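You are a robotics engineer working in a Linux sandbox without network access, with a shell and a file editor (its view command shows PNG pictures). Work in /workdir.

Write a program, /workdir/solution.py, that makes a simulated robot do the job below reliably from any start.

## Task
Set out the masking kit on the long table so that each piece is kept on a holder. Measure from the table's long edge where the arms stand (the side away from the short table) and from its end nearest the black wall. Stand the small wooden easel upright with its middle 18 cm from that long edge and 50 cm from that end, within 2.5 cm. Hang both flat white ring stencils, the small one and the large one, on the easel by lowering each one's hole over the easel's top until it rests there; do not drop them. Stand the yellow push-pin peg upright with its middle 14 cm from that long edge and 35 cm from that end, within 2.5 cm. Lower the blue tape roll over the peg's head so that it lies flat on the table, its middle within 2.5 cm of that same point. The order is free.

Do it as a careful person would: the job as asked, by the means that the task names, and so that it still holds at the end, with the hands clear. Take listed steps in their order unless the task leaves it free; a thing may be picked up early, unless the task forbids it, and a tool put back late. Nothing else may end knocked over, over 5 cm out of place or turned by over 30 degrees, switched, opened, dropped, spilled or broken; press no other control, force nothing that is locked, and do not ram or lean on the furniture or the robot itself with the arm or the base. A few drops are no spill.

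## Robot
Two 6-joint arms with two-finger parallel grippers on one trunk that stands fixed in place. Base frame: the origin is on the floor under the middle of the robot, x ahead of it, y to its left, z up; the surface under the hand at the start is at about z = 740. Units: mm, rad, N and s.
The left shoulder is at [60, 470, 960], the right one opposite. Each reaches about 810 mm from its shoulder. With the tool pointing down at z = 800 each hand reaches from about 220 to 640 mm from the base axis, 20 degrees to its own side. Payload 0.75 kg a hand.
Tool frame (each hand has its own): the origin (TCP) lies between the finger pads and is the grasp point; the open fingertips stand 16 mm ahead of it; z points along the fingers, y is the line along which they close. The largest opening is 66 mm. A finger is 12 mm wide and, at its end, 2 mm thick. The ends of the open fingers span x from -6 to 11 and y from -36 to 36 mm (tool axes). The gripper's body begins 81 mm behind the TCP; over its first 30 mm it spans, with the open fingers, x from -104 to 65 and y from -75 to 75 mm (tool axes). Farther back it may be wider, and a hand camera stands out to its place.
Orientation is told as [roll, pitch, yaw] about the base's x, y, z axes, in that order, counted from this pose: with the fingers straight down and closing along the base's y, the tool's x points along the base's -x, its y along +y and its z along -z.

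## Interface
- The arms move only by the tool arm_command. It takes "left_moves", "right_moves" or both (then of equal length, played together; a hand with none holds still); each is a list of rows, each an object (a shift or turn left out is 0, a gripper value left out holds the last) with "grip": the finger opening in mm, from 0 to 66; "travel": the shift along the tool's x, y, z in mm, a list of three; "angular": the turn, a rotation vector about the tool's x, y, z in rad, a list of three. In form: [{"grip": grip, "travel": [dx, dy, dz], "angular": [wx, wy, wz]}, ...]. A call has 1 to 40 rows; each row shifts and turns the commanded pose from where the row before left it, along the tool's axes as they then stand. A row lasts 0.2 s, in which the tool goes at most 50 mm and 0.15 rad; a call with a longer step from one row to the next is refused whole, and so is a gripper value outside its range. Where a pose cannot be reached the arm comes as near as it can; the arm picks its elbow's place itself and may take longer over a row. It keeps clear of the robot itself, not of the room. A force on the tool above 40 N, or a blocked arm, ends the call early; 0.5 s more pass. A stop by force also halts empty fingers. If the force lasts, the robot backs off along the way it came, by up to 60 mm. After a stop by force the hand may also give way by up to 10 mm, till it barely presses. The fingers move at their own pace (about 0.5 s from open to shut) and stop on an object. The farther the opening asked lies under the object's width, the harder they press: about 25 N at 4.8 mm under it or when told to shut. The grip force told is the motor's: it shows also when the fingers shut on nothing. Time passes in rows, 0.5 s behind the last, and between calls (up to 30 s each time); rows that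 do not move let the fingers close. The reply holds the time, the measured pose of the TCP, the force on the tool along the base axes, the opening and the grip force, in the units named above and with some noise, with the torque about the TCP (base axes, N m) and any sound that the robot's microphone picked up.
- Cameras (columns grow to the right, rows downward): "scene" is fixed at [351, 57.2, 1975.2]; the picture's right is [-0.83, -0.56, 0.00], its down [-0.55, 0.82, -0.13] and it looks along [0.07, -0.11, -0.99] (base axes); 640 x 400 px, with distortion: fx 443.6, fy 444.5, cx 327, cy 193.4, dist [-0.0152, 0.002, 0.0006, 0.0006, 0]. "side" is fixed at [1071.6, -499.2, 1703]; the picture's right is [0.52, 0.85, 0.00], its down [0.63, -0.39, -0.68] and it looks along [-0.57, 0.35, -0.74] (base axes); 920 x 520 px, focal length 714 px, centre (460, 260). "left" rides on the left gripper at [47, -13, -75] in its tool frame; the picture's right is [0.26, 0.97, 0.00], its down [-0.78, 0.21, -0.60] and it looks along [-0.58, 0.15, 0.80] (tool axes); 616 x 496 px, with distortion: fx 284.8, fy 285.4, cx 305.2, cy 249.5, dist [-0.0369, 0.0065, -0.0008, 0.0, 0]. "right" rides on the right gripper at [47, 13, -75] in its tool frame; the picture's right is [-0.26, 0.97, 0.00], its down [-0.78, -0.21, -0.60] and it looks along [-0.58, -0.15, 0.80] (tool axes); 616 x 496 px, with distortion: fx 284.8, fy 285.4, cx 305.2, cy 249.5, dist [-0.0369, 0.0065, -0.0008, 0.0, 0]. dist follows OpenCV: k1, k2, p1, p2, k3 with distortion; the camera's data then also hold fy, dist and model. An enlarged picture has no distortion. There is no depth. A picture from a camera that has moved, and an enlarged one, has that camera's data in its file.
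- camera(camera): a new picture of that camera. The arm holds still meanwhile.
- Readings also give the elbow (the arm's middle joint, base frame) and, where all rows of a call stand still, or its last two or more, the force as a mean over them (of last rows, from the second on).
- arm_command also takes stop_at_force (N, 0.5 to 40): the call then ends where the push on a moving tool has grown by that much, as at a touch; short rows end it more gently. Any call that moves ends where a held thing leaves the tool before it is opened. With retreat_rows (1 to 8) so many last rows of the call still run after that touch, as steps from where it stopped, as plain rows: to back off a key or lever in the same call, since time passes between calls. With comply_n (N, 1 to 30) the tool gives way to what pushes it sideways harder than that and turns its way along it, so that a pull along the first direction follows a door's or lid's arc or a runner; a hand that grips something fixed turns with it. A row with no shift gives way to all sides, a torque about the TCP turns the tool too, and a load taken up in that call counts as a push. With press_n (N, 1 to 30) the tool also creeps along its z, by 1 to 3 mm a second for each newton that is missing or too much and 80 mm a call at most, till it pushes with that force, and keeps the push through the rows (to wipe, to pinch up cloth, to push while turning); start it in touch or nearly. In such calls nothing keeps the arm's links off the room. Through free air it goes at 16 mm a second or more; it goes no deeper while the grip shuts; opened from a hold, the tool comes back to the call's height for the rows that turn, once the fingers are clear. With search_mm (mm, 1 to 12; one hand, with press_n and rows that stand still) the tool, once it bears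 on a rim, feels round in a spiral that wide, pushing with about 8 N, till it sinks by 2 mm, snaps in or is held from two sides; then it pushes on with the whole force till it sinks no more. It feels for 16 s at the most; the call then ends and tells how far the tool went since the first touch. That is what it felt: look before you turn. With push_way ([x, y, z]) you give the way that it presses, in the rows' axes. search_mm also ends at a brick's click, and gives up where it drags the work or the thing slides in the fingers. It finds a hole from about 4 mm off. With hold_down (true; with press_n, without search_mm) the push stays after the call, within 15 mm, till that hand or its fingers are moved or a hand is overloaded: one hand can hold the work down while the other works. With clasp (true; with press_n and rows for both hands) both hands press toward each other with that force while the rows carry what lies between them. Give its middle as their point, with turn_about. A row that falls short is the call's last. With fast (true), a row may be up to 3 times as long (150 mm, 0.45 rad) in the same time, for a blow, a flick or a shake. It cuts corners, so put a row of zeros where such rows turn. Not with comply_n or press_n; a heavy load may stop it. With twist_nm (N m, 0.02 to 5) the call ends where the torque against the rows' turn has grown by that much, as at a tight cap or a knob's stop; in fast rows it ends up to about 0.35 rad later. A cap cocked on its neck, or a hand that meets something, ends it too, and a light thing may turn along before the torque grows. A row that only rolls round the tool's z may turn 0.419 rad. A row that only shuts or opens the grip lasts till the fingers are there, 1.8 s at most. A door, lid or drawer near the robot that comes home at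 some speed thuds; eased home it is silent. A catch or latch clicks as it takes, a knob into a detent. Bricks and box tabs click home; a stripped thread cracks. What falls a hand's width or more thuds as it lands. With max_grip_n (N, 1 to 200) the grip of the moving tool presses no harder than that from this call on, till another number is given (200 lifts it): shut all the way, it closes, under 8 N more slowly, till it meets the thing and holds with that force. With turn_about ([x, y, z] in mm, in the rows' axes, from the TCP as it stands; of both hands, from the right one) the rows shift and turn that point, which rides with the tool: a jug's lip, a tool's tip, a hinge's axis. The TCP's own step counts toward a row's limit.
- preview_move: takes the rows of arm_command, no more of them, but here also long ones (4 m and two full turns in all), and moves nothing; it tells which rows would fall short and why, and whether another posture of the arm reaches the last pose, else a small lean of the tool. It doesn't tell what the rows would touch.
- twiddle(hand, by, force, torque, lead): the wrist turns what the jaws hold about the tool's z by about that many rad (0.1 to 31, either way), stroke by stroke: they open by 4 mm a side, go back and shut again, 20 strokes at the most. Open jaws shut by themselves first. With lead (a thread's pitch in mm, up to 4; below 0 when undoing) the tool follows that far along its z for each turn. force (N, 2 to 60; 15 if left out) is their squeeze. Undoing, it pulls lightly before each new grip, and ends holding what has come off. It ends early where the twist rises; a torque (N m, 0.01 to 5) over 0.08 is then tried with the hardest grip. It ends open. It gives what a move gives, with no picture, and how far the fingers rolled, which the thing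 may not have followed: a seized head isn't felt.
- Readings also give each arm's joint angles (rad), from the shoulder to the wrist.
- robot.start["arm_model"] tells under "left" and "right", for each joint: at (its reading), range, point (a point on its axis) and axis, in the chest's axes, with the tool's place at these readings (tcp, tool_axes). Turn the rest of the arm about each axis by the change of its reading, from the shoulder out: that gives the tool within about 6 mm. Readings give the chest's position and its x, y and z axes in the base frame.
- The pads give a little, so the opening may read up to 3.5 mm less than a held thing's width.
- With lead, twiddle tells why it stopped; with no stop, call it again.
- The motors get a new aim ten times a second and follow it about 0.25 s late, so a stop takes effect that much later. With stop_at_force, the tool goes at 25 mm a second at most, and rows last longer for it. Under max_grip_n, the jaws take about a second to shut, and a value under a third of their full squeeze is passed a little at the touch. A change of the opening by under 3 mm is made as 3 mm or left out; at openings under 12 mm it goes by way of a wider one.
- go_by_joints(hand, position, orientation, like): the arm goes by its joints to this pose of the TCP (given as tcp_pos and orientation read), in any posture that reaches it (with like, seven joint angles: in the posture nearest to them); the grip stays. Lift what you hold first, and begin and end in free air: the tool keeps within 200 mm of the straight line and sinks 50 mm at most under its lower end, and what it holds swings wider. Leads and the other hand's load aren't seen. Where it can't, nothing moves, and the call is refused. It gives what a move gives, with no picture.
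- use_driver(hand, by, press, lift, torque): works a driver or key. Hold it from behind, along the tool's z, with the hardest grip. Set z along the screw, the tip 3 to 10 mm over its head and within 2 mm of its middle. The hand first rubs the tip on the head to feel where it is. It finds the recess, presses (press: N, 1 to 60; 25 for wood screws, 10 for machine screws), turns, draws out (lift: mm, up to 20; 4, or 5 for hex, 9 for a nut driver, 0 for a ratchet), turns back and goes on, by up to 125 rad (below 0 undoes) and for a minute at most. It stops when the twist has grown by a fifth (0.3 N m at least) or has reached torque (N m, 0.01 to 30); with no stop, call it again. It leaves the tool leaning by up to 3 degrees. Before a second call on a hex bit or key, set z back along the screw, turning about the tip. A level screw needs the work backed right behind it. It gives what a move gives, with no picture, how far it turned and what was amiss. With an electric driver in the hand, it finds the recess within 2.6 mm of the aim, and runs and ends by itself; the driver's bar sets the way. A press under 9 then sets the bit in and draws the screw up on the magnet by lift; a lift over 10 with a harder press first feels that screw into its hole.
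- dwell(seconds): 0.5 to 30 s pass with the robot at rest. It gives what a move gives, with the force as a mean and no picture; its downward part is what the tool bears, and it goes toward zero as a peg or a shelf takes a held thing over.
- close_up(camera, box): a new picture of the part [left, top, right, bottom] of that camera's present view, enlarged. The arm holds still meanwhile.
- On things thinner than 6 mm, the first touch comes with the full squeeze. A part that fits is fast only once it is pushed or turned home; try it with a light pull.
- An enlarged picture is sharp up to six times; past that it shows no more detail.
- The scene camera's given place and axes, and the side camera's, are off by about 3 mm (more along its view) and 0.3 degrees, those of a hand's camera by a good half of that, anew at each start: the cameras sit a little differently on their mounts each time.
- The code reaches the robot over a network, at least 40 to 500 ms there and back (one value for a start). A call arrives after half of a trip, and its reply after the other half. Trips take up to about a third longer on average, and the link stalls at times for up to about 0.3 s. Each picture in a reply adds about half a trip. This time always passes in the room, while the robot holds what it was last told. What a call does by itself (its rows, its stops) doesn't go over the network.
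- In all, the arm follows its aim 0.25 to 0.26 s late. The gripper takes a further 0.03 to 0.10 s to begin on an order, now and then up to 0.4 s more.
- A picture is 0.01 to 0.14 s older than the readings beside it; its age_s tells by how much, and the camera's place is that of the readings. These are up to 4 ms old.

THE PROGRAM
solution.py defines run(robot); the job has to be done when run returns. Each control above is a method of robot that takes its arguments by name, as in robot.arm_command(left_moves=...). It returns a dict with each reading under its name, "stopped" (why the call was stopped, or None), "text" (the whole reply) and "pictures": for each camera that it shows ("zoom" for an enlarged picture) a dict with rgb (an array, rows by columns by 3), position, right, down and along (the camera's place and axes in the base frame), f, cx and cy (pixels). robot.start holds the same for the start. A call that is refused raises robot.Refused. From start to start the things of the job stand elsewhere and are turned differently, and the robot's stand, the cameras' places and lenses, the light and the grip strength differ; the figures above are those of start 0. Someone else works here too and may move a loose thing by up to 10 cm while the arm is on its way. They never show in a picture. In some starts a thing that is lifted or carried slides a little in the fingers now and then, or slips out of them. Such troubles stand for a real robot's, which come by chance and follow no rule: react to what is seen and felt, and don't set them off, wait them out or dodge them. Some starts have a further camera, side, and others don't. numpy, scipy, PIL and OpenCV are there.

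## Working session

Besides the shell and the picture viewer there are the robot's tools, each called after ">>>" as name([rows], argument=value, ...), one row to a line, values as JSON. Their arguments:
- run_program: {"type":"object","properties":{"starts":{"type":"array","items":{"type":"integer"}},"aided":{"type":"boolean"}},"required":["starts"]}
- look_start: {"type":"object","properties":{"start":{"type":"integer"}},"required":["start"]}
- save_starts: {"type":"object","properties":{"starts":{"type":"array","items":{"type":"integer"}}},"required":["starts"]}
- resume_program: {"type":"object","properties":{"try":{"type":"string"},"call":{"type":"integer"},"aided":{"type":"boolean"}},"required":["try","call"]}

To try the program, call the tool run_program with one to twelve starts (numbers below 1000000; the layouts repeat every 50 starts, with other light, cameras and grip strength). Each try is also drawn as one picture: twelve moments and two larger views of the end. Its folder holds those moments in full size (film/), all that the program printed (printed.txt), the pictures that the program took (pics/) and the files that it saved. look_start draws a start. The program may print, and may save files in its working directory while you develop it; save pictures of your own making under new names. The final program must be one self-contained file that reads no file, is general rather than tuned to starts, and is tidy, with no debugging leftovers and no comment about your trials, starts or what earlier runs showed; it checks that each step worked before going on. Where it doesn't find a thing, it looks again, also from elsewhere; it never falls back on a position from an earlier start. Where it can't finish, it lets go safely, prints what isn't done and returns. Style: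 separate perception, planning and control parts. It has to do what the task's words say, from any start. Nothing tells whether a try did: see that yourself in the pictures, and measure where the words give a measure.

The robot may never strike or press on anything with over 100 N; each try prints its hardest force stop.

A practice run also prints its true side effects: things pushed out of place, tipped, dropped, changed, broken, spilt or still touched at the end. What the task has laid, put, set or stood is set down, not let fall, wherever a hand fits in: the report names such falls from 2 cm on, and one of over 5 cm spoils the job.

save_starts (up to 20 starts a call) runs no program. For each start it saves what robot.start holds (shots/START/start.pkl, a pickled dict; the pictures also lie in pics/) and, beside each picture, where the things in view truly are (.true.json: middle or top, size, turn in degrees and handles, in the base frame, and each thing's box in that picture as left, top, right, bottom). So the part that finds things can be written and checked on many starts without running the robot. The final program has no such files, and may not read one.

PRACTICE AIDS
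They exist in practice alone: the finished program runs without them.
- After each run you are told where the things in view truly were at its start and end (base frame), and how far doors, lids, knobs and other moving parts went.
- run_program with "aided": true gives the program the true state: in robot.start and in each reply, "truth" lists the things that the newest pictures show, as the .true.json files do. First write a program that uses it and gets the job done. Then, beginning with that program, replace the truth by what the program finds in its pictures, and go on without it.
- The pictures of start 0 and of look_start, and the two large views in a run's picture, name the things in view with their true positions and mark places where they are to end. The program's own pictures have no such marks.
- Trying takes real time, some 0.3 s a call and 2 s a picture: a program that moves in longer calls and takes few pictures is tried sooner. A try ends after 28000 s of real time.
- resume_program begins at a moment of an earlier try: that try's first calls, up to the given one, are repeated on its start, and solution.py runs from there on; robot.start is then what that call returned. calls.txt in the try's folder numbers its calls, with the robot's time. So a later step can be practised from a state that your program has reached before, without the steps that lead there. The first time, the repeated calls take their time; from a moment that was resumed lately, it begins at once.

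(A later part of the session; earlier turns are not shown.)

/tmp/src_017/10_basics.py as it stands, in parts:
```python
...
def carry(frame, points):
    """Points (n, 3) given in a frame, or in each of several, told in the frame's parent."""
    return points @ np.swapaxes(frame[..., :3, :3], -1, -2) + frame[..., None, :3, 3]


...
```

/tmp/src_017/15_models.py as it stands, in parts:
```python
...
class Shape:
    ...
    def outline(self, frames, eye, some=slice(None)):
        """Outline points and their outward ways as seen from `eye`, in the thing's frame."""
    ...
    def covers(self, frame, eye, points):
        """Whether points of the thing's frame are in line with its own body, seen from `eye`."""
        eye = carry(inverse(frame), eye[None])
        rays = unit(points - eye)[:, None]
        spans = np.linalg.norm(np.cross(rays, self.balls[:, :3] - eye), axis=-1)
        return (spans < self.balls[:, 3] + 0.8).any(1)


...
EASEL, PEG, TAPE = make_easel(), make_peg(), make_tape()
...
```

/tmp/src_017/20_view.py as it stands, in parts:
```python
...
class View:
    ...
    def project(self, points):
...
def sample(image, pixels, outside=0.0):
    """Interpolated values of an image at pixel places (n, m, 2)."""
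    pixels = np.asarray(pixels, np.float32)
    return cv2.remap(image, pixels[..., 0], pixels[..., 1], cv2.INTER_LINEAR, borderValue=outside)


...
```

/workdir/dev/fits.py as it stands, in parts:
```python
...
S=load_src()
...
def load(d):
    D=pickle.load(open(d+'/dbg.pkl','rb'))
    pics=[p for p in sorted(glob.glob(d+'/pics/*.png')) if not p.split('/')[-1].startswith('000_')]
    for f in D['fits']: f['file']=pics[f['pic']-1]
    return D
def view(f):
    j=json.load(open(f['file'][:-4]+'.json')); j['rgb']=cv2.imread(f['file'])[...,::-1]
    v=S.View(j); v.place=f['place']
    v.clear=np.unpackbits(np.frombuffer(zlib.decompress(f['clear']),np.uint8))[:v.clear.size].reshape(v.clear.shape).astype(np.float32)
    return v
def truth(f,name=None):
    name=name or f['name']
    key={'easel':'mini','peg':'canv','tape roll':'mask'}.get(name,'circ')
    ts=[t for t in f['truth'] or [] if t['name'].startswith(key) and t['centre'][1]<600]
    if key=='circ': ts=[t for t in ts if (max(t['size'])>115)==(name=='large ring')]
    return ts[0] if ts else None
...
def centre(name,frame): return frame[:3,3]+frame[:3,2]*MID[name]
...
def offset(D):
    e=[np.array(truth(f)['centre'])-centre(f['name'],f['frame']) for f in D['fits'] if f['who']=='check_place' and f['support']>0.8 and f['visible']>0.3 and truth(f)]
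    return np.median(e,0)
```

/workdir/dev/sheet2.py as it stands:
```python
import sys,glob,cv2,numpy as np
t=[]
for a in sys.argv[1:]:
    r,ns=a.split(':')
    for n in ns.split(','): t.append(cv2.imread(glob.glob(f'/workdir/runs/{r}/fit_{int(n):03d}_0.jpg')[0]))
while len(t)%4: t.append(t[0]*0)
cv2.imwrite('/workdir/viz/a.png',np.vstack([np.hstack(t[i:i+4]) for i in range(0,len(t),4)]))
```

```bash
cd /workdir; sed -n '/PLAN easel/,/PLAN peg/p' runs/017_start353/log.txt | grep -v picture | cut -c1-210 | tail -42; echo; grep -B14 -A12 "SETBACK" runs/017_start353/log.txt | cut -c1-210
```

```text
[ 105.2]   left follow at [494.4 -21.  115.1] err [-3.1 -0.8 -3.3] 0.4deg gap 5.7 gf 22.4 F [7.7, -9.8, -9.6] bend 1.06
[ 105.2]   fit#14 easel sup 1.00 vis 0.35 mis 0.25 [526.  -31.2  21.8] yaw -159 tilt 0.4 d [-1.   0.9 -0.4] rot [ 0.  -0.   0.1] check_hold
[ 105.2]   fit#15 small ring sup 1.00 vis 0.03 mis 0.08 [315.8 117.2  -0.2] yaw 0 tilt 0.1 d [1.7 1.9 0. ] rot [ 0. -0. -0.] watch
[ 105.2]   fit#16 large ring sup 1.00 vis 0.80 mis 0.24 [318.8 265.1  -0.2] yaw -0 tilt 0.1 d [-0.3  0.8 -0.1] rot [-0.1 -0.1  0. ] watch
[ 105.2]   fit#17 tape roll sup 1.00 vis 1.00 mis 0.18 [ 513.7 -362.    -0.4] yaw 0 tilt 0.1 d [0.5 0.1 0. ] rot [0. 0. 0.] watch
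[ 105.2]   fit#18 peg sup 1.00 vis 0.85 mis 0.46 [ 420.4 -268.2    0. ] yaw 0 tilt 0.1 d [ 0.6 -0.1 -0. ] rot [0.  0.1 0. ] watch
[ 105.2]     truth mini e[525, -37, 833] y-158.0 t0 circle[310, 111, 742] y180.0 t0 circle[315, 260, 742] y180.0 t0 canvas[416, -272, 755] y0.0 t0 maskin[510, -366, 752] y-122.0 t0
[ 105.2]   fit#19 easel sup 1.00 vis 0.35 mis 0.24 [526.1 -31.2  22.3] yaw -159 tilt 0.3 d [ 0.2 -0.1 -0.2] rot [ 0. -0. -0.] check_hold
[ 105.2]   fit#20 small ring sup 1.00 vis 0.03 mis 0.09 [315.8 117.3  -0.2] yaw 0 tilt 0.1 d [1.6 2.  0. ] rot [ 0. -0.  0.] watch
[ 105.2]   fit#21 large ring sup 1.00 vis 0.80 mis 0.24 [318.9 265.1  -0.2] yaw -0 tilt 0.1 d [-0.2  0.7 -0.1] rot [-0.1 -0.   0. ] watch
[ 105.2]   fit#22 tape roll sup 0.99 vis 1.00 mis 0.19 [ 513.7 -362.    -0.4] yaw 0 tilt 0.1 d [0.5 0.1 0. ] rot [ 0.  0. -0.] watch
[ 105.2]   fit#23 peg sup 1.00 vis 0.85 mis 0.45 [ 420.7 -268.2    0. ] yaw 0 tilt 0.1 d [ 0.9 -0.2 -0. ] rot [ 0.  0. -0.] watch
[ 105.2]     truth mini e[459, 37, 838] y-135.0 t0 circle[310, 111, 742] y180.0 t0 circle[315, 260, 742] y180.0 t0 canvas[416, -272, 755] y0.0 t0 maskin[510, -366, 752] y-122.0 t0
[ 112.6]   left follow at [427.   40.7 121.3] err [-1.3 -0.9 -0.1] 0.5deg gap 5.7 gf 21.9 F [9.7, -15.2, -8.4] bend 1.32
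[ 112.6]     truth mini e[459, 37, 839] y-135.0 t0 circle[310, 111, 742] y180.0 t0 circle[315, 260, 742] y180.0 t0 canvas[416, -272, 755] y0.0 t0 maskin[510, -366, 752] y-122.0 t0
[ 112.6]   fit#24 easel sup 1.00 vis 0.35 mis 0.20 [460.   43.4  27.8] yaw -135 tilt 0.4 d [ 0.1 -0.1 -0.2] rot [ 0. -0. -0.] check_hold
[ 112.6]     truth mini e[456, 37, 825] y-135.0 t0 circle[310, 111, 742] y180.0 t0 circle[315, 260, 742] y180.0 t0 canvas[416, -272, 755] y0.0 t0 maskin[510, -366, 752] y-122.0 t0
[ 115.2]   left follow at [424.5  41.4 107.7] err [-3.6 -0.2 -0.6] 0.5deg gap 5.7 gf 22.3 F [1.1, -2.3, 5.1] bend 1.33
[ 115.2]     truth mini e[458, 35, 825] y-135.0 t0 circle[310, 111, 742] y180.0 t0 circle[315, 260, 742] y180.0 t0 canvas[416, -272, 755] y0.0 t0 maskin[510, -366, 752] y-122.0 t0
[ 116.5]     truth mini e[461, 36, 826] y-134.0 t1 circle[310, 111, 742] y180.0 t0 circle[315, 260, 742] y180.0 t0 canvas[416, -272, 755] y0.0 t0 maskin[510, -366, 752] y-122.0 t0
[ 117.7]   left settle at [429.   40.5 108.2] err [ 0.9 -1.1 -0. ] 0.4deg gap 5.7 gf 21.9 F [-3.5, 6.0, 3.7] bend 1.31
[ 117.7]   fit#25 easel sup 0.98 vis 0.35 mis 0.22 [463.6  43.5  14.8] yaw -135 tilt 0.3 d [ 0.1 -0.  -0.1] rot [ 0. -0.  0.] check_hold
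[ 117.7]     truth mini e[462, 36, 812] y-134.0 t0 circle[310, 111, 742] y180.0 t0 circle[315, 260, 742] y180.0 t0 canvas[416, -272, 755] y0.0 t0 maskin[510, -366, 752] y-122.0 t0
[ 120.8]   left follow at [430.2  40.1  95.2] err [ 2.2 -1.5  0.9] 0.4deg gap 5.7 gf 21.6 F [-8.2, 12.7, 5.4] bend 1.31
[ 120.8]     truth mini e[460, 38, 811] y-135.0 t0 circle[310, 111, 742] y180.0 t0 circle[315, 260, 742] y180.0 t0 canvas[416, -272, 755] y0.0 t0 maskin[510, -366, 752] y-122.0 t0
[ 122.1]   left settle at [428.2  42.4  93.3] err [ 0.2  0.8 -1.1] 0.2deg gap 5.7 gf 22.5 F [6.6, -15.9, -8.3] bend 1.33
[ 122.1]     truth mini e[460, 38, 810] y-135.0 t0 circle[310, 111, 742] y180.0 t0 circle[315, 260, 742] y180.0 t0 canvas[416, -272, 755] y0.0 t0 maskin[510, -366, 752] y-122.0 t0
[ 123.5]   left set_grip at [428.1  42.8  95. ] err [0.1 1.2 0.6] 0.5deg gap 15.6 gf 0.1 F [6.5, -15.5, -7.4] bend 1.34
[ 129.1]   left withdraw at [375.5  40.8 254.6] err [-0.7  0.9  0.8] 0.1deg gap 15.6 gf 0.0 F [3.6, -6.8, -5.3] bend 1.45
[ 129.1] PUT easel [460.  45.   0.] yaw -135 tilt 0.0
[ 132.7]   fit#26 small ring sup 1.00 vis 1.00 mis 0.11 [314.2 115.4  -0.1] yaw 0 tilt 0.1 d [ 0.   0.1 -0.1] rot [-0.  -0.1  0. ] confirm
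[ 132.7]   fit#27 large ring sup 0.99 vis 1.00 mis 0.17 [319.2 264.4  -0.2] yaw -0 tilt 0.1 d [ 0.1  0.  -0.2] rot [ 0.  -0.1  0. ] confirm
[ 132.7]   fit#28 tape roll sup 1.00 vis 1.00 mis 0.28 [ 513.2 -362.1   -0.4] yaw -0 tilt 0.1 d [ 0.  -0.  -0.4] rot [ 0.1 -0.  -0. ] confirm
[ 132.7]   fit#29 peg sup 1.00 vis 0.85 mis 0.26 [ 419.8 -268.1    0.1] yaw 0 tilt 0.0 d [ 0.  -0.   0.1] rot [ 0. -0. -0.] confirm
[ 132.7]   fit#30 easel sup 0.88 vis 0.49 mis 0.44 [463.9  42.1  -0.1] yaw -135 tilt 0.3 d [ 3.9 -2.9 -0.1] rot [0.3 0.1 0.3] confirm
[ 132.7] SURVEY 
      small ring: [314.2 115.4  -0.1] yaw 0 tilt 0.1 
      large ring: [319.2 264.4  -0.2] yaw -0 tilt 0.1 
      tape roll: [ 513.2 -362.1   -0.4] yaw -0 tilt 0.1 
      peg: [ 419.8 -268.1    0.1] yaw 0 tilt 0.0 
      easel: [463.9  42.1  -0.1] yaw -135 tilt 0.3
[ 132.7] PLAN peg  ('right', 22, 0.0, 'lean 0', '[ 419.8 -268.1    0.1] yaw 0 tilt 0.0')

[ 229.5]     call 134 picture ['right']
[ 229.5]   fit#73 tape roll sup 1.00 vis 0.33 mis 0.14 [ 451.  -199.7   28.2] yaw -171 tilt 0.4 d [ 0.   0.1 -0.1] rot [-0. -0. -0.] check_hold
[ 229.5]     call 135 picture ['scene']
[ 229.5]   fit#74 small ring sup 1.00 vis 1.00 mis 0.22 [313.9 116.1  -0.2] yaw -0 tilt 0.1 d [-0.3  0.7 -0. ] rot [-0. -0. -0.] watch
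[ 229.5]   fit#75 large ring sup 1.00 vis 1.00 mis 0.23 [319.  265.2  -0.3] yaw -0 tilt 0.2 d [-0.3  0.8 -0.1] rot [-0.1 -0.1  0. ] watch
[ 229.5]   fit#76 peg sup 1.00 vis 0.85 mis 0.67 [ 418.5 -103.9   -0. ] yaw 0 tilt 0.1 d [-1.6  1.1 -0. ] rot [ 0.  0. -0.] watch
[ 229.5]   fit#77 easel sup 1.00 vis 0.49 mis 0.34 [464.2  42.   -0.1] yaw -135 tilt 0.4 d [ 0.3 -0.1 -0. ] rot [ 0.1 -0.  -0.3] watch
[ 229.5]     truth mini e[460, 38, 810] y-135.0 t0 circle[310, 111, 742] y180.0 t0 circle[315, 260, 742] y180.0 t0 canvas[416, -109, 755] y0.0 t0 maskin[413, -113, 798] y-76.0 t0
[ 234.4]   right follow at [ 381.  -124.4   69.2] err [ 1.6 -2.8 -1.3] 0.3deg gap 10.1 gf 22.2 F [-11.8, -13.8, 1.2] bend 1.37
[ 234.4]     call 137 picture ['right']
[ 234.4]   fit#78 tape roll sup 1.00 vis 0.33 mis 0.09 [ 416.4 -109.3   47. ] yaw -165 tilt 0.1 d [ 0.  0. -0.] rot [-0. -0. -0.] check_hold
[ 234.4]     truth mini e[460, 38, 810] y-135.0 t0 circle[310, 111, 742] y180.0 t0 circle[315, 260, 742] y180.0 t0 canvas[416, -109, 755] y0.0 t0 maskin[413, -112, 798] y-76.0 t0
[ 234.4]     call 138 picture ['right']
[ 234.4]   fit#79 peg sup 0.27 vis 0.83 mis 1.29 [ 420.8 -107.1   -0.1] yaw 0 tilt 0.0 d [ 0.8 -2.2 -0.1] rot [ 0. -0. -0.] check_place
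[ 234.4] SETBACK the peg is no longer where it was
[ 234.4]     truth mini e[460, 38, 810] y-135.0 t0 circle[310, 111, 742] y180.0 t0 circle[315, 260, 742] y180.0 t0 canvas[416, -109, 755] y0.0 t0 maskin[511, -366, 752] y-121.0 t0
[ 242.9]   right retrace at [ 478.1 -348.4   22.4] err [-0.5 -0.9  0. ] 0.5deg gap 9.9 gf 21.0 F [-15.4, -3.0, 5.0] bend 1.55
[ 244.4]   right set_grip at [ 479.6 -348.    22.5] err [ 1.  -0.6  0.1] 0.4deg gap 19.0 gf 0.1 F [-10.1, -2.2, 4.3] bend 1.54
[ 249.6]   right withdraw at [ 503.5 -345.2  258.4] err [ 0.6 -3.9  4.8] 0.6deg gap 19.0 gf 0.1 F [3.5, 0.9, -6.2] bend 1.52
[ 252.5]     call 144 picture ['zoom']
[ 252.5]   fit#80 small ring sup 1.00 vis 1.00 mis 0.11 [314.2 115.4  -0.1] yaw 0 tilt 0.1 d [ 0.   0.1 -0.1] rot [-0.  -0.1 -0. ] confirm
[ 252.5]     call 145 picture ['zoom']
[ 252.5]   fit#81 large ring sup 0.99 vis 1.00 mis 0.17 [319.2 264.3  -0.2] yaw -0 tilt 0.1 d [ 0.  -0.  -0.2] rot [-0.  -0.1 -0. ] confirm
[ 252.5]     call 146 picture ['zoom']
[ 252.5]   fit#82 tape roll sup 1.00 vis 1.00 mis 0.27 [ 514.4 -362.1   -0.4] yaw -0 tilt 0.1 d [ 1.1 -0.1 -0.4] rot [ 0.1 -0.   0. ] confirm
[ 252.5]     call 147 picture ['zoom']
[ 252.5]   fit#83 peg sup 1.00 vis 0.85 mis 0.14 [ 420.  -104.9   -0. ] yaw 0 tilt 0.1 d [ 0.  0. -0.] rot [ 0.1  0.  -0. ] confirm
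```

```bash
cd /workdir; grep -E "peg .*check_place" runs/017_start353/log.txt | cut -c1-150; python dev/sheet2.py 017_start353:79,78; for r in runs/01[0-7]_*; do awk '/PLAN/{p=$0} /peg sup.*check_place/{ if (p ~ /tape/) print FILENAME, $0}' $r/log.txt; done | sed 's/.*runs.//; s/.log.txt.*fit/ /' | awk '{print $5,$7,$1,$2}' | sort | head -20
```

```text
[ 142.6]   fit#35 peg sup 0.48 vis 0.85 mis 1.04 [ 420.6 -269.6   -0.2] yaw 0 tilt 0.0 d [ 0.8 -1.5 -0.2] rot [ 0. -0.  0.] check_place
[ 147.2]   fit#36 peg sup 0.54 vis 0.85 mis 1.04 [ 420.4 -269.8   -0.6] yaw 0 tilt 0.1 d [ 0.5 -1.7 -0.6] rot [-0.1 -0.1  0. ] check_place
[ 156.8]   fit#37 peg sup 0.82 vis 0.85 mis 0.82 [ 420.2 -268.9   -1.1] yaw -0 tilt 0.1 d [-0.2  0.9 -1.1] rot [-0.  -0.1 -0. ] check_place
[ 162.6]   fit#38 peg sup 0.89 vis 0.85 mis 0.49 [ 419.8 -268.9   -1.3] yaw -0 tilt 0.1 d [-0.4 -0.  -1.3] rot [ 0.  -0.1 -0. ] check_place
[ 234.4]   fit#79 peg sup 0.27 vis 0.83 mis 1.29 [ 420.8 -107.1   -0.1] yaw 0 tilt 0.0 d [ 0.8 -2.2 -0.1] rot [ 0. -0. -0.] check_place
[ 290.7]   fit#104 peg sup 0.77 vis 0.39 mis 0.46 [ 418.8 -105.6   -0.2] yaw 0 tilt 0.0 d [-1.2 -0.7 -0.2] rot [-0. -0. -0.] check_place
0.27 0.83 017_start353 #79
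0.77 0.39 017_start353 #104
0.88 0.80 014_start62 #121
1.00 0.12 010_start6 #75
1.00 0.16 011_start23 #75
1.00 0.17 010_start2 #75
1.00 0.18 011_start17 #75
1.00 0.20 011_start22 #75
1.00 0.20 011_start26 #75
1.00 0.22 013_start68 #124
1.00 0.22 013_start70 #112
1.00 0.23 017_start455 #75
1.00 0.23 017_start717 #87
1.00 0.24 011_start14 #78
1.00 0.24 011_start4 #75
1.00 0.26 012_start107 #75
1.00 0.26 013_start59 #99
1.00 0.26 017_start825 #75
1.00 0.27 017_start561 #76
1.00 0.28 010_start3 #88
```

View /workdir/viz/a.png

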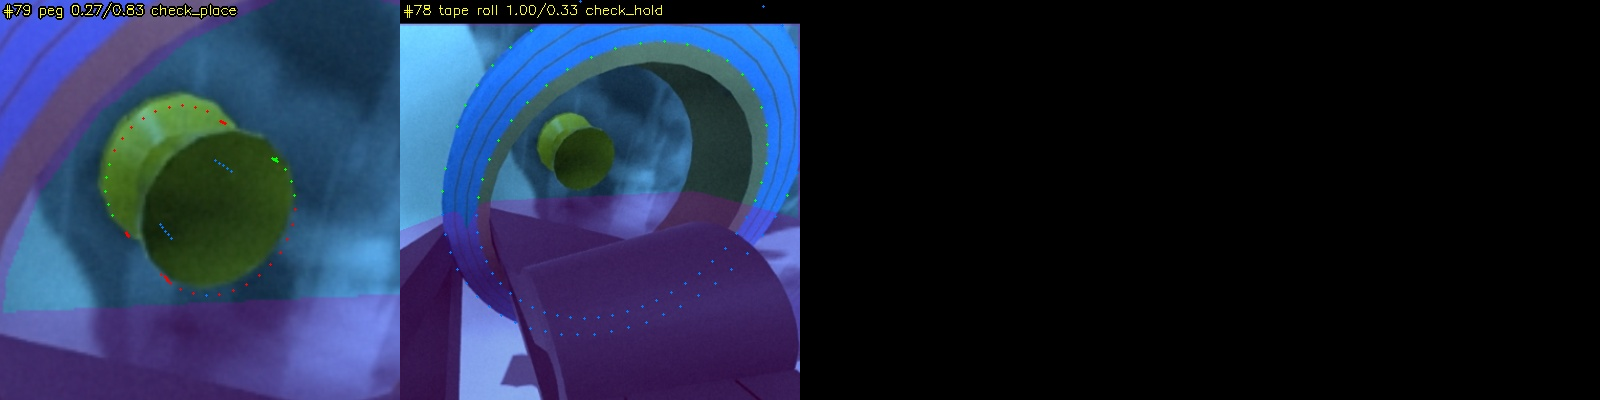

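```bash
cd /workdir/dev; cat > t_cast.py <<'E'
from fits import *
np.set_printoptions(suppress=True,precision=2,linewidth=220)
rows=[]
for d in sorted(sum((glob.glob('/workdir/runs/'+a+'*') for a in sys.argv[1:]),[])):
    D=load(d); o=offset(D); out={}
    for f in D['fits']:
        if f['name']!='peg' or f['visible']<0.3 or f['who']=='watch': continue
        t=truth(f)
        if not t or np.linalg.norm(np.array(t['centre'])-o-centre('peg',f['frame']))>8: continue
        v=view(f)
        r,g,b=np.moveaxis(np.log(cv2.GaussianBlur(v.rgb,(0,0),0.7)+12),-1,0)
        pts,outw=S.PEG.outline(f['frame'],v.eye)
        pi=v.project(S.carry(f['frame'],pts-2.5*outw))[None]; po=v.project(S.carry(f['frame'],pts+3*outw))[None]
        ok=(S.sample(v.clear,po)[0]>0.99)&~S.PEG.covers(f['frame'],v.eye,pts+2.5*outw)
        c=v.clear>0.5
        y=np.minimum(r,g)-b
        k='scene' if f['who']=='confirm' else f['file'].split('_')[-1][:-4]
        out.setdefault(k,[]).append([np.median((r-b)[c]),np.median((g-b)[c]),*np.percentile(S.sample(y,pi)[0][ok],[15,50]),*np.percentile(S.sample(y,po)[0][ok],[50,90]),f['support']])
    print(d[-8:],*[f"{k} {np.median(v,0)} min{np.min(v,0)[-1]:.2f} |" for k,v in out.items()])
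E
python t_cast.py 010 011 012 017
```

```text
_start10 scene [0.13 0.1  1.26 1.28 0.06 0.07 1.  ] min1.00 | right [0.05 0.06 1.03 1.52 0.06 0.08 1.  ] min1.00 |
_start11 scene [-0.03  0.03  1.17  1.25 -0.05 -0.01  1.  ] min1.00 | right [-0.12 -0.06  0.5   0.91 -0.13 -0.1   0.73] min0.60 |
_start12 scene [ 0.02  0.02  1.13  1.34 -0.    0.05  1.  ] min1.00 | right [ 0.02  0.02  1.1   1.5  -0.03  0.01  1.  ] min1.00 |
_start13 scene [0.1  0.06 0.85 0.89 0.02 0.04 1.  ] min1.00 | right [-0.02 -0.02  0.83  1.25 -0.02 -0.01  1.  ] min0.85 |
_start18 scene [0.1  0.09 1.32 1.37 0.07 0.12 1.  ] min1.00 | left [0.11 0.08 1.05 1.33 0.07 0.09 1.  ] min1.00 | right [0.1  0.08 1.01 1.36 0.07 0.09 1.  ] min1.00 |
0_start2 scene [-0.11 -0.03  1.11  1.42 -0.12 -0.09  1.  ] min0.97 | right [-0.07 -0.01  1.35  1.49 -0.07 -0.06  1.  ] min1.00 |
_start20 scene [0.11 0.07 0.98 1.   0.05 0.1  1.  ] min1.00 | right [-0.03 -0.    0.95  1.3  -0.09 -0.    1.  ] min1.00 |
_start28 scene [0.08 0.08 1.29 1.53 0.05 0.06 1.  ] min1.00 | right [ 0.01  0.03  0.95  1.34 -0.03  0.01  1.  ] min1.00 |
0_start3 scene [-0.07 -0.02  1.06  1.11 -0.06 -0.02  1.  ] min1.00 | right [0.01 0.02 1.12 1.42 0.01 0.03 1.  ] min1.00 |
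0_start6 scene [-0.    0.05  1.19  1.62 -0.05  0.01  1.  ] min1.00 | right [0.04 0.03 0.95 1.2  0.03 0.05 1.  ] min0.90 |
0_start8 scene [0.05 0.05 1.12 1.14 0.05 0.09 1.  ] min1.00 | right [0.04 0.03 0.55 1.2  0.02 0.07 0.88] min0.69 |
0_start9 scene [0.02 0.04 1.3  1.35 0.02 0.05 1.  ] min1.00 | right [-0.08 -0.    1.21  1.51 -0.09 -0.07  1.  ] min1.00 |
_start14 scene [0.07 0.06 0.85 0.87 0.04 0.08 1.  ] min1.00 | right [0.08 0.05 0.45 1.01 0.04 0.05 0.76] min0.76 |
_start15 scene [-0.08  0.01  1.16  1.34 -0.13 -0.07  1.  ] min1.00 | right [-0.03  0.    0.84  1.35 -0.06 -0.03  1.  ] min0.93 |
_start16 scene [ 0.01  0.03  1.09  1.12 -0.02  0.05  1.  ] min1.00 | right [ 0.    0.01  0.98  1.31 -0.02  0.03  1.  ] min1.00 |
_start17 scene [0.08 0.07 1.27 1.33 0.05 0.1  1.  ] min1.00 | right [0.08 0.05 0.76 1.19 0.05 0.07 1.  ] min0.85 |
_start19 scene [-0.    0.03  0.95  1.   -0.    0.02  1.  ] min1.00 | right [-0.04 -0.01  1.37  1.52 -0.03  0.02  1.  ] min1.00 |
_start21 scene [-0.02 -0.01  1.2   1.26 -0.03  0.01  1.  ] min1.00 | right [-0.02 -0.01  0.98  1.31 -0.02  0.02  1.  ] min0.96 |
_start22 scene [ 0.    0.01  0.59  0.6  -0.01  0.01  0.96] min0.93 | right [0.02 0.03 1.24 1.34 0.   0.08 1.  ] min0.95 |
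_start23 scene [0.09 0.1  1.33 1.46 0.04 0.05 1.  ] min1.00 | right [0.05 0.08 1.17 1.51 0.05 0.07 1.  ] min1.00 |
_start24 scene [0.06 0.04 1.22 1.51 0.03 0.09 1.  ] min1.00 | right [0.03 0.04 1.51 1.61 0.03 0.04 1.  ] min1.00 |
_start25 scene [-0.11 -0.05  1.14  1.17 -0.12 -0.1   1.  ] min1.00 | right [-0.16 -0.08  1.03  1.43 -0.16 -0.14  1.  ] min1.00 |
_start26 scene [0.03 0.06 0.82 0.85 0.01 0.04 1.  ] min1.00 | right [0.07 0.05 0.99 1.35 0.06 0.11 1.  ] min1.00 |
1_start4 scene [ 0.03  0.05  1.03  1.17 -0.01  0.05  1.  ] min1.00 | right [0.09 0.06 1.41 1.52 0.07 0.08 1.  ] min1.00 |
2_start0 scene [-0.07 -0.01  1.16  1.22 -0.06 -0.05  1.  ] min1.00 | right [-0.12 -0.05  0.86  1.28 -0.06 -0.04  1.  ] min0.86 |
2_start1 scene [0.05 0.06 1.17 1.35 0.03 0.08 1.  ] min1.00 | right [0.13 0.06 0.94 1.33 0.05 0.1  1.  ] min1.00 |
start107 scene [0.05 0.05 0.95 0.97 0.05 0.06 1.  ] min1.00 | right [0.01 0.03 0.89 1.33 0.01 0.03 1.  ] min0.85 |
start113 scene [-0.05 -0.02  1.07  1.1  -0.06 -0.03  1.  ] min1.00 | right [-0.07 -0.04  0.56  1.05 -0.06 -0.04  0.9 ] min0.79 |
start158 scene [ 0.02  0.05  1.23  1.4  -0.01  0.03  1.  ] min1.00 | right [0.01 0.03 0.33 1.13 0.02 0.04 0.79] min0.77 |
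start206 scene [0.07 0.07 1.06 1.48 0.02 0.08 1.  ] min1.00 | right [-0.03 -0.02  0.87  1.27 -0.03  0.    1.  ] min0.88 |
start268 scene [0.08 0.08 1.16 1.21 0.07 0.08 1.  ] min1.00 | left [0.09 0.07 0.96 1.4  0.07 0.09 1.  ] min0.94 | right [0.06 0.06 1.04 1.41 0.06 0.08 1.  ] min1.00 |
_start27 scene [0.04 0.05 1.22 1.51 0.01 0.07 1.  ] min1.00 | right [-0.04 -0.02  1.38  1.46 -0.03  0.01  1.  ] min0.87 |
_start29 scene [-0.01  0.01  1.01  1.03  0.    0.02  1.  ] min1.00 | right [-0.01 -0.    0.81  1.16  0.    0.02  1.  ] min0.94 |
_start69 scene [-0.    0.03  0.89  0.93 -0.03  0.02  1.  ] min1.00 | right [0.1  0.04 1.37 1.59 0.04 0.05 1.  ] min1.00 |
_start72 scene [ 0.02  0.03  0.83  0.97 -0.01  0.05  1.  ] min1.00 | right [0.03 0.01 1.07 1.37 0.02 0.07 1.  ] min1.00 |
_start74 scene [-0.02  0.03  1.02  1.05 -0.02  0.03  1.  ] min1.00 | right [0.01 0.02 0.78 1.22 0.02 0.04 0.93] min0.70 |
start302 scene [0.02 0.03 1.32 1.4  0.02 0.04 1.  ] min1.00 | right [0.11 0.06 1.33 1.45 0.06 0.13 0.76] min0.75 |
start353 scene [-0.04  0.01  1.14  1.4  -0.07 -0.06  1.  ] min1.00 | right [-0.83 -0.25  0.32  0.72 -0.86 -0.83  0.73] min0.27 |
start404 scene [0.06 0.06 1.26 1.33 0.01 0.07 1.  ] min1.00 | right [0.01 0.01 0.51 0.99 0.   0.02 0.9 ] min0.75 |
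start455 scene [-0.09 -0.03  1.18  1.43 -0.08 -0.02  1.  ] min1.00 | right [-0.08 -0.04  1.33  1.42 -0.04 -0.01  0.98] min0.85 |
start510 scene [0.09 0.05 0.9  1.14 0.03 0.05 1.  ] min1.00 | right [0.05 0.08 1.25 1.55 0.07 0.09 1.  ] min1.00 |
start561 scene [-0.1  -0.05  1.01  1.29 -0.1  -0.08  1.  ] min1.00 | right [-0.15 -0.09  1.29  1.37 -0.2  -0.12  0.92] min0.67 |
start612 scene [-0.04  0.    1.01  1.09 -0.06 -0.    1.  ] min1.00 | right [-0.13 -0.06  0.89  1.36 -0.15 -0.12  1.  ] min1.00 |
start665 scene [-0.    0.03  0.92  0.95 -0.03  0.03  1.  ] min1.00 | right [-0.02 -0.02  1.24  1.43 -0.02  0.02  1.  ] min0.91 |
start717 scene [-0.06 -0.05  1.2   1.28 -0.05 -0.01  1.  ] min1.00 | right [-0.1  -0.06  0.8   1.18 -0.11 -0.07  1.  ] min0.84 |
start770 scene [-0.01  0.02  1.21  1.31 -0.02  0.03  1.  ] min1.00 | right [-0.04 -0.02  0.84  1.23 -0.12  0.    1.  ] min0.94 |
start825 scene [0.05 0.07 1.21 1.46 0.   0.02 1.  ] min1.00 | right [-0.03  0.02  1.3   1.56 -0.03 -0.02  1.  ] min1.00 |
start878 scene [-0.04 -0.01  0.93  1.04 -0.03 -0.01  1.  ] min0.98 | right [-0.05 -0.04  0.77  1.27 -0.08 -0.03  1.  ] min0.94 |
```

```bash
cd /workdir/dev; cat > t_cast2.py <<'E'
import glob,sys,cv2,numpy as np,collections
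np.set_printoptions(suppress=True,precision=2,linewidth=220)
seen=set()
res=[]
for d in sorted(glob.glob('/workdir/runs/*'))+sorted(glob.glob('/workdir/shots/*')):
    s=d.split('/')[-1].split('start')[-1]
    if s in seen: continue
    ps=sorted(glob.glob(d+'/pics/000_*.png')) or sorted(glob.glob(d+'/pics/*.png'))[:4]
    if not ps: continue
    seen.add(s)
    for p in ps:
        im=cv2.imread(p)[...,::-1].astype(np.float32); L=np.log(im+12)
        res.append((p.split('_')[-1][:-4],s,np.median(L[...,0]-L[...,2]),np.median(L[...,1]-L[...,2]),np.median(im),np.mean(im>250),np.median(np.abs(cv2.Laplacian(im[...,1],-1)))))
for cam in ('scene','side','left','right'):
    r=[x for x in res if x[0]==cam]; print(cam,len(r))
    for k,n in ((2,'r-b'),(3,'g-b'),(4,'med'),(5,'sat'),(6,'lap')):
        r.sort(key=lambda x:x[k]); print('  ',n,[(x[1],round(float(x[k]),2)) for x in r[:4]+r[len(r)//2:len(r)//2+1]+r[-4:]])
d='/workdir/runs/017_start353'
o=collections.defaultdict(list)
for p in sorted(glob.glob(d+'/pics/*.png')):
    im=cv2.imread(p)[...,::-1].astype(np.float32); L=np.log(im+12)
    o[p.split('_')[-1][:-4]].append(round(float(np.median(L[...,0]-L[...,2])),2))
for k,v in o.items(): print(k,v)
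ims=[cv2.resize(cv2.imread(p),(480,380)) for p in sorted(glob.glob(d+'/pics/000_*.png'))]
cv2.imwrite('/workdir/viz/a.png',np.hstack(ims))
E
python t_cast2.py
```

```text
scene 69
   r-b [('15', -0.08), ('25', -0.06), ('561', -0.06), ('2', -0.06), ('7', 0.04), ('20', 0.13), ('10', 0.15), ('66', 0.15), ('59', 0.27)]
   g-b [('561', -0.01), ('25', 0.0), ('717', 0.0), ('455', 0.0), ('302', 0.06), ('10', 0.11), ('268', 0.12), ('18', 0.12), ('59', 0.14)]
   med [('59', 94.0), ('302', 99.0), ('878', 101.0), ('58', 109.0), ('825', 141.0), ('20', 167.0), ('665', 168.0), ('7', 171.0), ('64', 180.0)]
   sat [('59', 0.0), ('302', 0.0), ('878', 0.0), ('58', 0.0), ('22', 0.0), ('68', 0.02), ('7', 0.04), ('64', 0.07), ('561', 0.07)]
   lap [('66', 2.0), ('23', 2.0), ('612', 2.0), ('28', 2.0), ('68', 3.0), ('27', 6.0), ('2', 6.0), ('404', 6.0), ('510', 6.0)]
side 69
   r-b [('455', -0.19), ('77', -0.11), ('56', -0.08), ('612', -0.07), ('158', 0.04), ('59', 0.14), ('74', 0.14), ('268', 0.19), ('206', 0.25)]
   g-b [('77', -0.06), ('455', -0.04), ('561', -0.03), ('56', 0.0), ('70', 0.06), ('28', 0.11), ('5', 0.11), ('206', 0.13), ('268', 0.15)]
   med [('404', 47.0), ('77', 54.0), ('70', 67.0), ('18', 67.0), ('26', 134.0), ('665', 166.0), ('113', 168.0), ('62', 181.0), ('64', 181.0)]
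   sat [('404', 0.0), ('9', 0.0), ('53', 0.0), ('24', 0.0), ('54', 0.0), ('68', 0.02), ('70', 0.06), ('8', 0.09), ('64', 0.11)]
   lap [('0', 2.0), ('3', 2.0), ('58', 2.0), ('825', 2.0), ('53', 4.0), ('68', 6.0), ('8', 6.0), ('22', 7.0), ('54', 7.0)]
left 69
   r-b [('54', -0.11), ('717', -0.08), ('561', -0.08), ('68', -0.07), ('16', 0.04), ('268', 0.14), ('18', 0.17), ('59', 0.19), ('64', 0.21)]
   g-b [('717', -0.03), ('561', -0.02), ('54', 0.0), ('77', 0.0), ('19', 0.05), ('59', 0.11), ('268', 0.12), ('64', 0.12), ('18', 0.13)]
   med [('55', 108.0), ('4', 113.0), ('353', 117.0), ('268', 121.0), ('74', 150.0), ('56', 192.0), ('70', 193.0), ('206', 198.0), ('665', 199.0)]
   sat [('55', 0.0), ('4', 0.0), ('353', 0.0), ('268', 0.0), ('113', 0.0), ('26', 0.1), ('68', 0.11), ('5', 0.16), ('70', 0.22)]
   lap [('55', 2.0), ('302', 2.0), ('825', 2.0), ('53', 2.0), ('16', 3.0), ('3', 6.0), ('455', 6.0), ('77', 6.0), ('54', 6.0)]
right 69
   r-b [('353', -0.8), ('25', -0.09), ('612', -0.07), ('0', -0.07), ('52', 0.05), ('4', 0.15), ('302', 0.16), ('1', 0.17), ('69', 0.17)]
   g-b [('353', -0.25), ('25', -0.03), ('561', -0.02), ('77', -0.01), ('70', 0.05), ('268', 0.11), ('17', 0.11), ('4', 0.11), ('18', 0.11)]
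   med [('67', 100.0), ('4', 100.0), ('6', 101.0), ('0', 109.0), ('158', 135.0), ('19', 164.0), ('70', 165.0), ('64', 171.0), ('26', 177.0)]
   sat [('67', 0.0), ('4', 0.0), ('6', 0.0), ('0', 0.0), ('55', 0.0), ('70', 0.12), ('353', 0.12), ('64', 0.13), ('26', 0.17)]
   lap [('67', 2.0), ('4', 2.0), ('58', 2.0), ('59', 2.0), ('60', 3.0), ('510', 5.0), ('113', 5.0), ('353', 5.0), ('14', 6.0)]
left [-0.01, -0.01, -0.02, -0.0, -0.02, -0.02, -0.02, -0.02, -0.04, -0.04, -0.03, -0.03, -0.03, -0.03, -0.01, -0.0, -0.01, -0.01, -0.01, -0.02, -0.02, -0.02, -0.03, -0.02, -0.01, -0.01, -0.01, -0.01, -0.02, -0.04, -0.04, -0.04]
right [-0.8, -0.86, -0.85, -0.79, -0.84, -0.86, -0.85, -0.83, -0.83, -0.84, -0.83, -0.84, -0.86, -0.86, -0.84, -0.85, -0.86, -0.86, -0.86, -0.85, -0.85, -0.85, -0.79, -0.82, -0.84, -0.85, -0.83, -0.84, -0.84, -0.84, -0.84]
scene [-0.03, -0.03, -0.03, -0.03, -0.03, -0.03, -0.03, -0.03, -0.03, -0.03, -0.03, -0.03, -0.03, -0.03, -0.03, -0.03, -0.03, -0.03, -0.03, -0.03]
side [-0.05]
zoom [-0.06, 0.04, -0.03, -0.04, -0.02, -0.02, -0.03, -0.02, -0.09, -0.02, -0.02, -0.03, -0.02, -0.04, -0.02, -0.02, -0.03, -0.07, -0.04, -0.02, -0.02, -0.03, -0.07, -0.04, -0.02, -0.02, -0.06, -0.07, -0.04, -0.02, -0.04, -0.05, -0.05, -0.04, -0.04, -0.04, -0.04, -0.05, -0.04]
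```

View /workdir/viz/a.png

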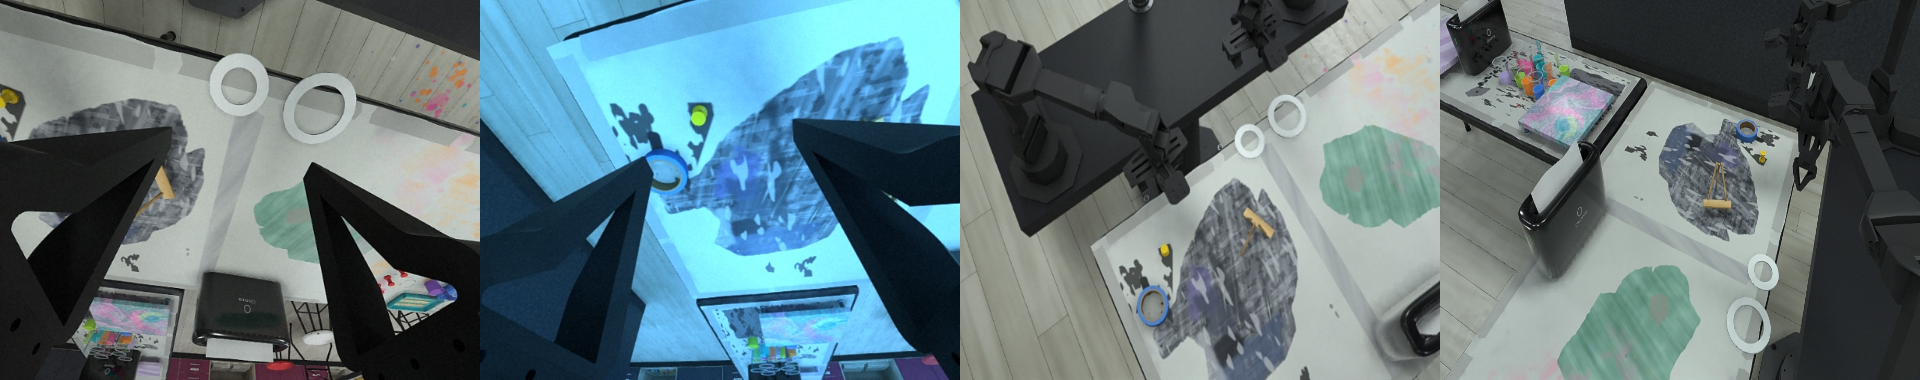

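>>> save_starts(starts=[1000,1001,1002,1003,1004,1005,1006,1007,1008,1009,1010,1011,1012,1013,1014,1015,1016,1017,1018,1019])

```text
shots/1000: start.pkl, pics/000_scene.true.json, pics/000_right.true.json, pics/000_left.true.json, pics/000_side.true.json
shots/1001: start.pkl, pics/000_scene.true.json, pics/000_right.true.json, pics/000_left.true.json, pics/000_side.true.json
shots/1002: start.pkl, pics/000_scene.true.json, pics/000_right.true.json, pics/000_left.true.json, pics/000_side.true.json
shots/1003: start.pkl, pics/000_scene.true.json, pics/000_right.true.json, pics/000_left.true.json, pics/000_side.true.json
shots/1004: start.pkl, pics/000_scene.true.json, pics/000_right.true.json, pics/000_left.true.json, pics/000_side.true.json
shots/1005: start.pkl, pics/000_scene.true.json, pics/000_right.true.json, pics/000_left.true.json, pics/000_side.true.json
shots/1006: start.pkl, pics/000_scene.true.json, pics/000_right.true.json, pics/000_left.true.json, pics/000_side.true.json
shots/1007: start.pkl, pics/000_scene.true.json, pics/000_right.true.json, pics/000_left.true.json, pics/000_side.true.json
shots/1008: start.pkl, pics/000_scene.true.json, pics/000_right.true.json, pics/000_left.true.json, pics/000_side.true.json
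shots/1009: start.pkl, pics/000_scene.true.json, pics/000_right.true.json, pics/000_left.true.json, pics/000_side.true.json
shots/1010: start.pkl, pics/000_scene.true.json, pics/000_right.true.json, pics/000_left.true.json, pics/000_side.true.json
shots/1011: start.pkl, pics/000_scene.true.json, pics/000_right.true.json, pics/000_left.true.json, pics/000_side.true.json
shots/1012: start.pkl, pics/000_scene.true.json, pics/000_right.true.json, pics/000_left.true.json, pics/000_side.true.json
shots/1013: start.pkl, pics/000_scene.true.json, pics/000_right.true.json, pics/000_left.true.json, pics/000_side.true.json
shots/1014: start.pkl, pics/000_scene.true.json, pics/000_right.true.json, pics/000_left.true.json, pics/000_side.true.json
shots/1015: start.pkl, pics/000_scene.true.json, pics/000_right.true.json, pics/000_left.true.json, pics/000_side.true.json
shots/1016: start.pkl, pics/000_scene.true.json, pics/000_right.true.json, pics/000_left.true.json, pics/000_side.true.json
shots/1017: start.pkl, pics/000_scene.true.json, pics/000_right.true.json, pics/000_left.true.json, pics/000_side.true.json
shots/1018: start.pkl, pics/000_scene.true.json, pics/000_right.true.json, pics/000_left.true.json, pics/000_side.true.json
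shots/1019: start.pkl, pics/000_scene.true.json, pics/000_right.true.json, pics/000_left.true.json, pics/000_side.true.json
```

```bash
df -h /workdir | tail -1; du -sh /workdir/shots /workdir/runs
```

```text
/dev/vda        252G  6.7G   75G   9% /
287M	/workdir/shots
5.0G	/workdir/runs
```

>>> save_starts(starts=[1020,1021,1022,1023,1024,1025,1026,1027,1028,1029,1050,1051,1052,1053,1054,1055,1056,1057,1058,1059])

```text
shots/1020: start.pkl, pics/000_scene.true.json, pics/000_right.true.json, pics/000_left.true.json, pics/000_side.true.json
shots/1021: start.pkl, pics/000_scene.true.json, pics/000_right.true.json, pics/000_left.true.json, pics/000_side.true.json
shots/1022: start.pkl, pics/000_scene.true.json, pics/000_right.true.json, pics/000_left.true.json, pics/000_side.true.json
shots/1023: start.pkl, pics/000_scene.true.json, pics/000_right.true.json, pics/000_left.true.json, pics/000_side.true.json
shots/1024: start.pkl, pics/000_scene.true.json, pics/000_right.true.json, pics/000_left.true.json, pics/000_side.true.json
shots/1025: start.pkl, pics/000_scene.true.json, pics/000_right.true.json, pics/000_left.true.json, pics/000_side.true.json
shots/1026: start.pkl, pics/000_scene.true.json, pics/000_right.true.json, pics/000_left.true.json, pics/000_side.true.json
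shots/1027: start.pkl, pics/000_scene.true.json, pics/000_right.true.json, pics/000_left.true.json, pics/000_side.true.json
shots/1028: start.pkl, pics/000_scene.true.json, pics/000_right.true.json, pics/000_left.true.json, pics/000_side.true.json
shots/1029: start.pkl, pics/000_scene.true.json, pics/000_right.true.json, pics/000_left.true.json, pics/000_side.true.json
shots/1050: start.pkl, pics/000_scene.true.json, pics/000_right.true.json, pics/000_left.true.json, pics/000_side.true.json
shots/1051: start.pkl, pics/000_scene.true.json, pics/000_right.true.json, pics/000_left.true.json, pics/000_side.true.json
shots/1052: start.pkl, pics/000_scene.true.json, pics/000_right.true.json, pics/000_left.true.json, pics/000_side.true.json
shots/1053: start.pkl, pics/000_scene.true.json, pics/000_right.true.json, pics/000_left.true.json, pics/000_side.true.json
shots/1054: start.pkl, pics/000_scene.true.json, pics/000_right.true.json, pics/000_left.true.json, pics/000_side.true.json
shots/1055: start.pkl, pics/000_scene.true.json, pics/000_right.true.json, pics/000_left.true.json, pics/000_side.true.json
shots/1056: start.pkl, pics/000_scene.true.json, pics/000_right.true.json, pics/000_left.true.json, pics/000_side.true.json
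shots/1057: start.pkl, pics/000_scene.true.json, pics/000_right.true.json, pics/000_left.true.json, pics/000_side.true.json
shots/1058: start.pkl, pics/000_scene.true.json, pics/000_right.true.json, pics/000_left.true.json, pics/000_side.true.json
shots/1059: start.pkl, pics/000_scene.true.json, pics/000_right.true.json, pics/000_left.true.json, pics/000_side.true.json
```

>>> save_starts(starts=[1060,1061,1062,1063,1064,1065,1066,1067,1068,1069,1070,1071,1072,1073,1074,1075,1076,1077,1078,1079])

```text
shots/1060: start.pkl, pics/000_scene.true.json, pics/000_right.true.json, pics/000_left.true.json, pics/000_side.true.json
shots/1061: start.pkl, pics/000_scene.true.json, pics/000_right.true.json, pics/000_left.true.json, pics/000_side.true.json
shots/1062: start.pkl, pics/000_scene.true.json, pics/000_right.true.json, pics/000_left.true.json, pics/000_side.true.json
shots/1063: start.pkl, pics/000_scene.true.json, pics/000_right.true.json, pics/000_left.true.json, pics/000_side.true.json
shots/1064: start.pkl, pics/000_scene.true.json, pics/000_right.true.json, pics/000_left.true.json, pics/000_side.true.json
shots/1065: start.pkl, pics/000_scene.true.json, pics/000_right.true.json, pics/000_left.true.json, pics/000_side.true.json
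shots/1066: start.pkl, pics/000_scene.true.json, pics/000_right.true.json, pics/000_left.true.json, pics/000_side.true.json
shots/1067: start.pkl, pics/000_scene.true.json, pics/000_right.true.json, pics/000_left.true.json, pics/000_side.true.json
shots/1068: start.pkl, pics/000_scene.true.json, pics/000_right.true.json, pics/000_left.true.json, pics/000_side.true.json
shots/1069: start.pkl, pics/000_scene.true.json, pics/000_right.true.json, pics/000_left.true.json, pics/000_side.true.json
shots/1070: start.pkl, pics/000_scene.true.json, pics/000_right.true.json, pics/000_left.true.json, pics/000_side.true.json
shots/1071: start.pkl, pics/000_scene.true.json, pics/000_right.true.json, pics/000_left.true.json, pics/000_side.true.json
shots/1072: start.pkl, pics/000_scene.true.json, pics/000_right.true.json, pics/000_left.true.json, pics/000_side.true.json
shots/1073: start.pkl, pics/000_scene.true.json, pics/000_right.true.json, pics/000_left.true.json, pics/000_side.true.json
shots/1074: start.pkl, pics/000_scene.true.json, pics/000_right.true.json, pics/000_left.true.json, pics/000_side.true.json
shots/1075: start.pkl, pics/000_scene.true.json, pics/000_right.true.json, pics/000_left.true.json, pics/000_side.true.json
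shots/1076: start.pkl, pics/000_scene.true.json, pics/000_right.true.json, pics/000_left.true.json, pics/000_side.true.json
shots/1077: start.pkl, pics/000_scene.true.json, pics/000_right.true.json, pics/000_left.true.json, pics/000_side.true.json
shots/1078: start.pkl, pics/000_scene.true.json, pics/000_right.true.json, pics/000_left.true.json, pics/000_side.true.json
shots/1079: start.pkl, pics/000_scene.true.json, pics/000_right.true.json, pics/000_left.true.json, pics/000_side.true.json
```

>>> save_starts(starts=[1100,1101,1102,1103,1104,1105,1106,1107,1108,1109,1110,1111,1112,1113,1114,1115,1116,1117,1118,1119])

```text
shots/1100: start.pkl, pics/000_scene.true.json, pics/000_right.true.json, pics/000_left.true.json, pics/000_side.true.json
shots/1101: start.pkl, pics/000_scene.true.json, pics/000_right.true.json, pics/000_left.true.json, pics/000_side.true.json
shots/1102: start.pkl, pics/000_scene.true.json, pics/000_right.true.json, pics/000_left.true.json, pics/000_side.true.json
shots/1103: start.pkl, pics/000_scene.true.json, pics/000_right.true.json, pics/000_left.true.json, pics/000_side.true.json
shots/1104: start.pkl, pics/000_scene.true.json, pics/000_right.true.json, pics/000_left.true.json, pics/000_side.true.json
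shots/1105: start.pkl, pics/000_scene.true.json, pics/000_right.true.json, pics/000_left.true.json, pics/000_side.true.json
shots/1106: start.pkl, pics/000_scene.true.json, pics/000_right.true.json, pics/000_left.true.json, pics/000_side.true.json
shots/1107: start.pkl, pics/000_scene.true.json, pics/000_right.true.json, pics/000_left.true.json, pics/000_side.true.json
shots/1108: start.pkl, pics/000_scene.true.json, pics/000_right.true.json, pics/000_left.true.json, pics/000_side.true.json
shots/1109: start.pkl, pics/000_scene.true.json, pics/000_right.true.json, pics/000_left.true.json, pics/000_side.true.json
shots/1110: start.pkl, pics/000_scene.true.json, pics/000_right.true.json, pics/000_left.true.json, pics/000_side.true.json
shots/1111: start.pkl, pics/000_scene.true.json, pics/000_right.true.json, pics/000_left.true.json, pics/000_side.true.json
shots/1112: start.pkl, pics/000_scene.true.json, pics/000_right.true.json, pics/000_left.true.json, pics/000_side.true.json
shots/1113: start.pkl, pics/000_scene.true.json, pics/000_right.true.json, pics/000_left.true.json, pics/000_side.true.json
shots/1114: start.pkl, pics/000_scene.true.json, pics/000_right.true.json, pics/000_left.true.json, pics/000_side.true.json
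shots/1115: start.pkl, pics/000_scene.true.json, pics/000_right.true.json, pics/000_left.true.json, pics/000_side.true.json
shots/1116: start.pkl, pics/000_scene.true.json, pics/000_right.true.json, pics/000_left.true.json, pics/000_side.true.json
shots/1117: start.pkl, pics/000_scene.true.json, pics/000_right.true.json, pics/000_left.true.json, pics/000_side.true.json
shots/1118: start.pkl, pics/000_scene.true.json, pics/000_right.true.json, pics/000_left.true.json, pics/000_side.true.json
shots/1119: start.pkl, pics/000_scene.true.json, pics/000_right.true.json, pics/000_left.true.json, pics/000_side.true.json
```

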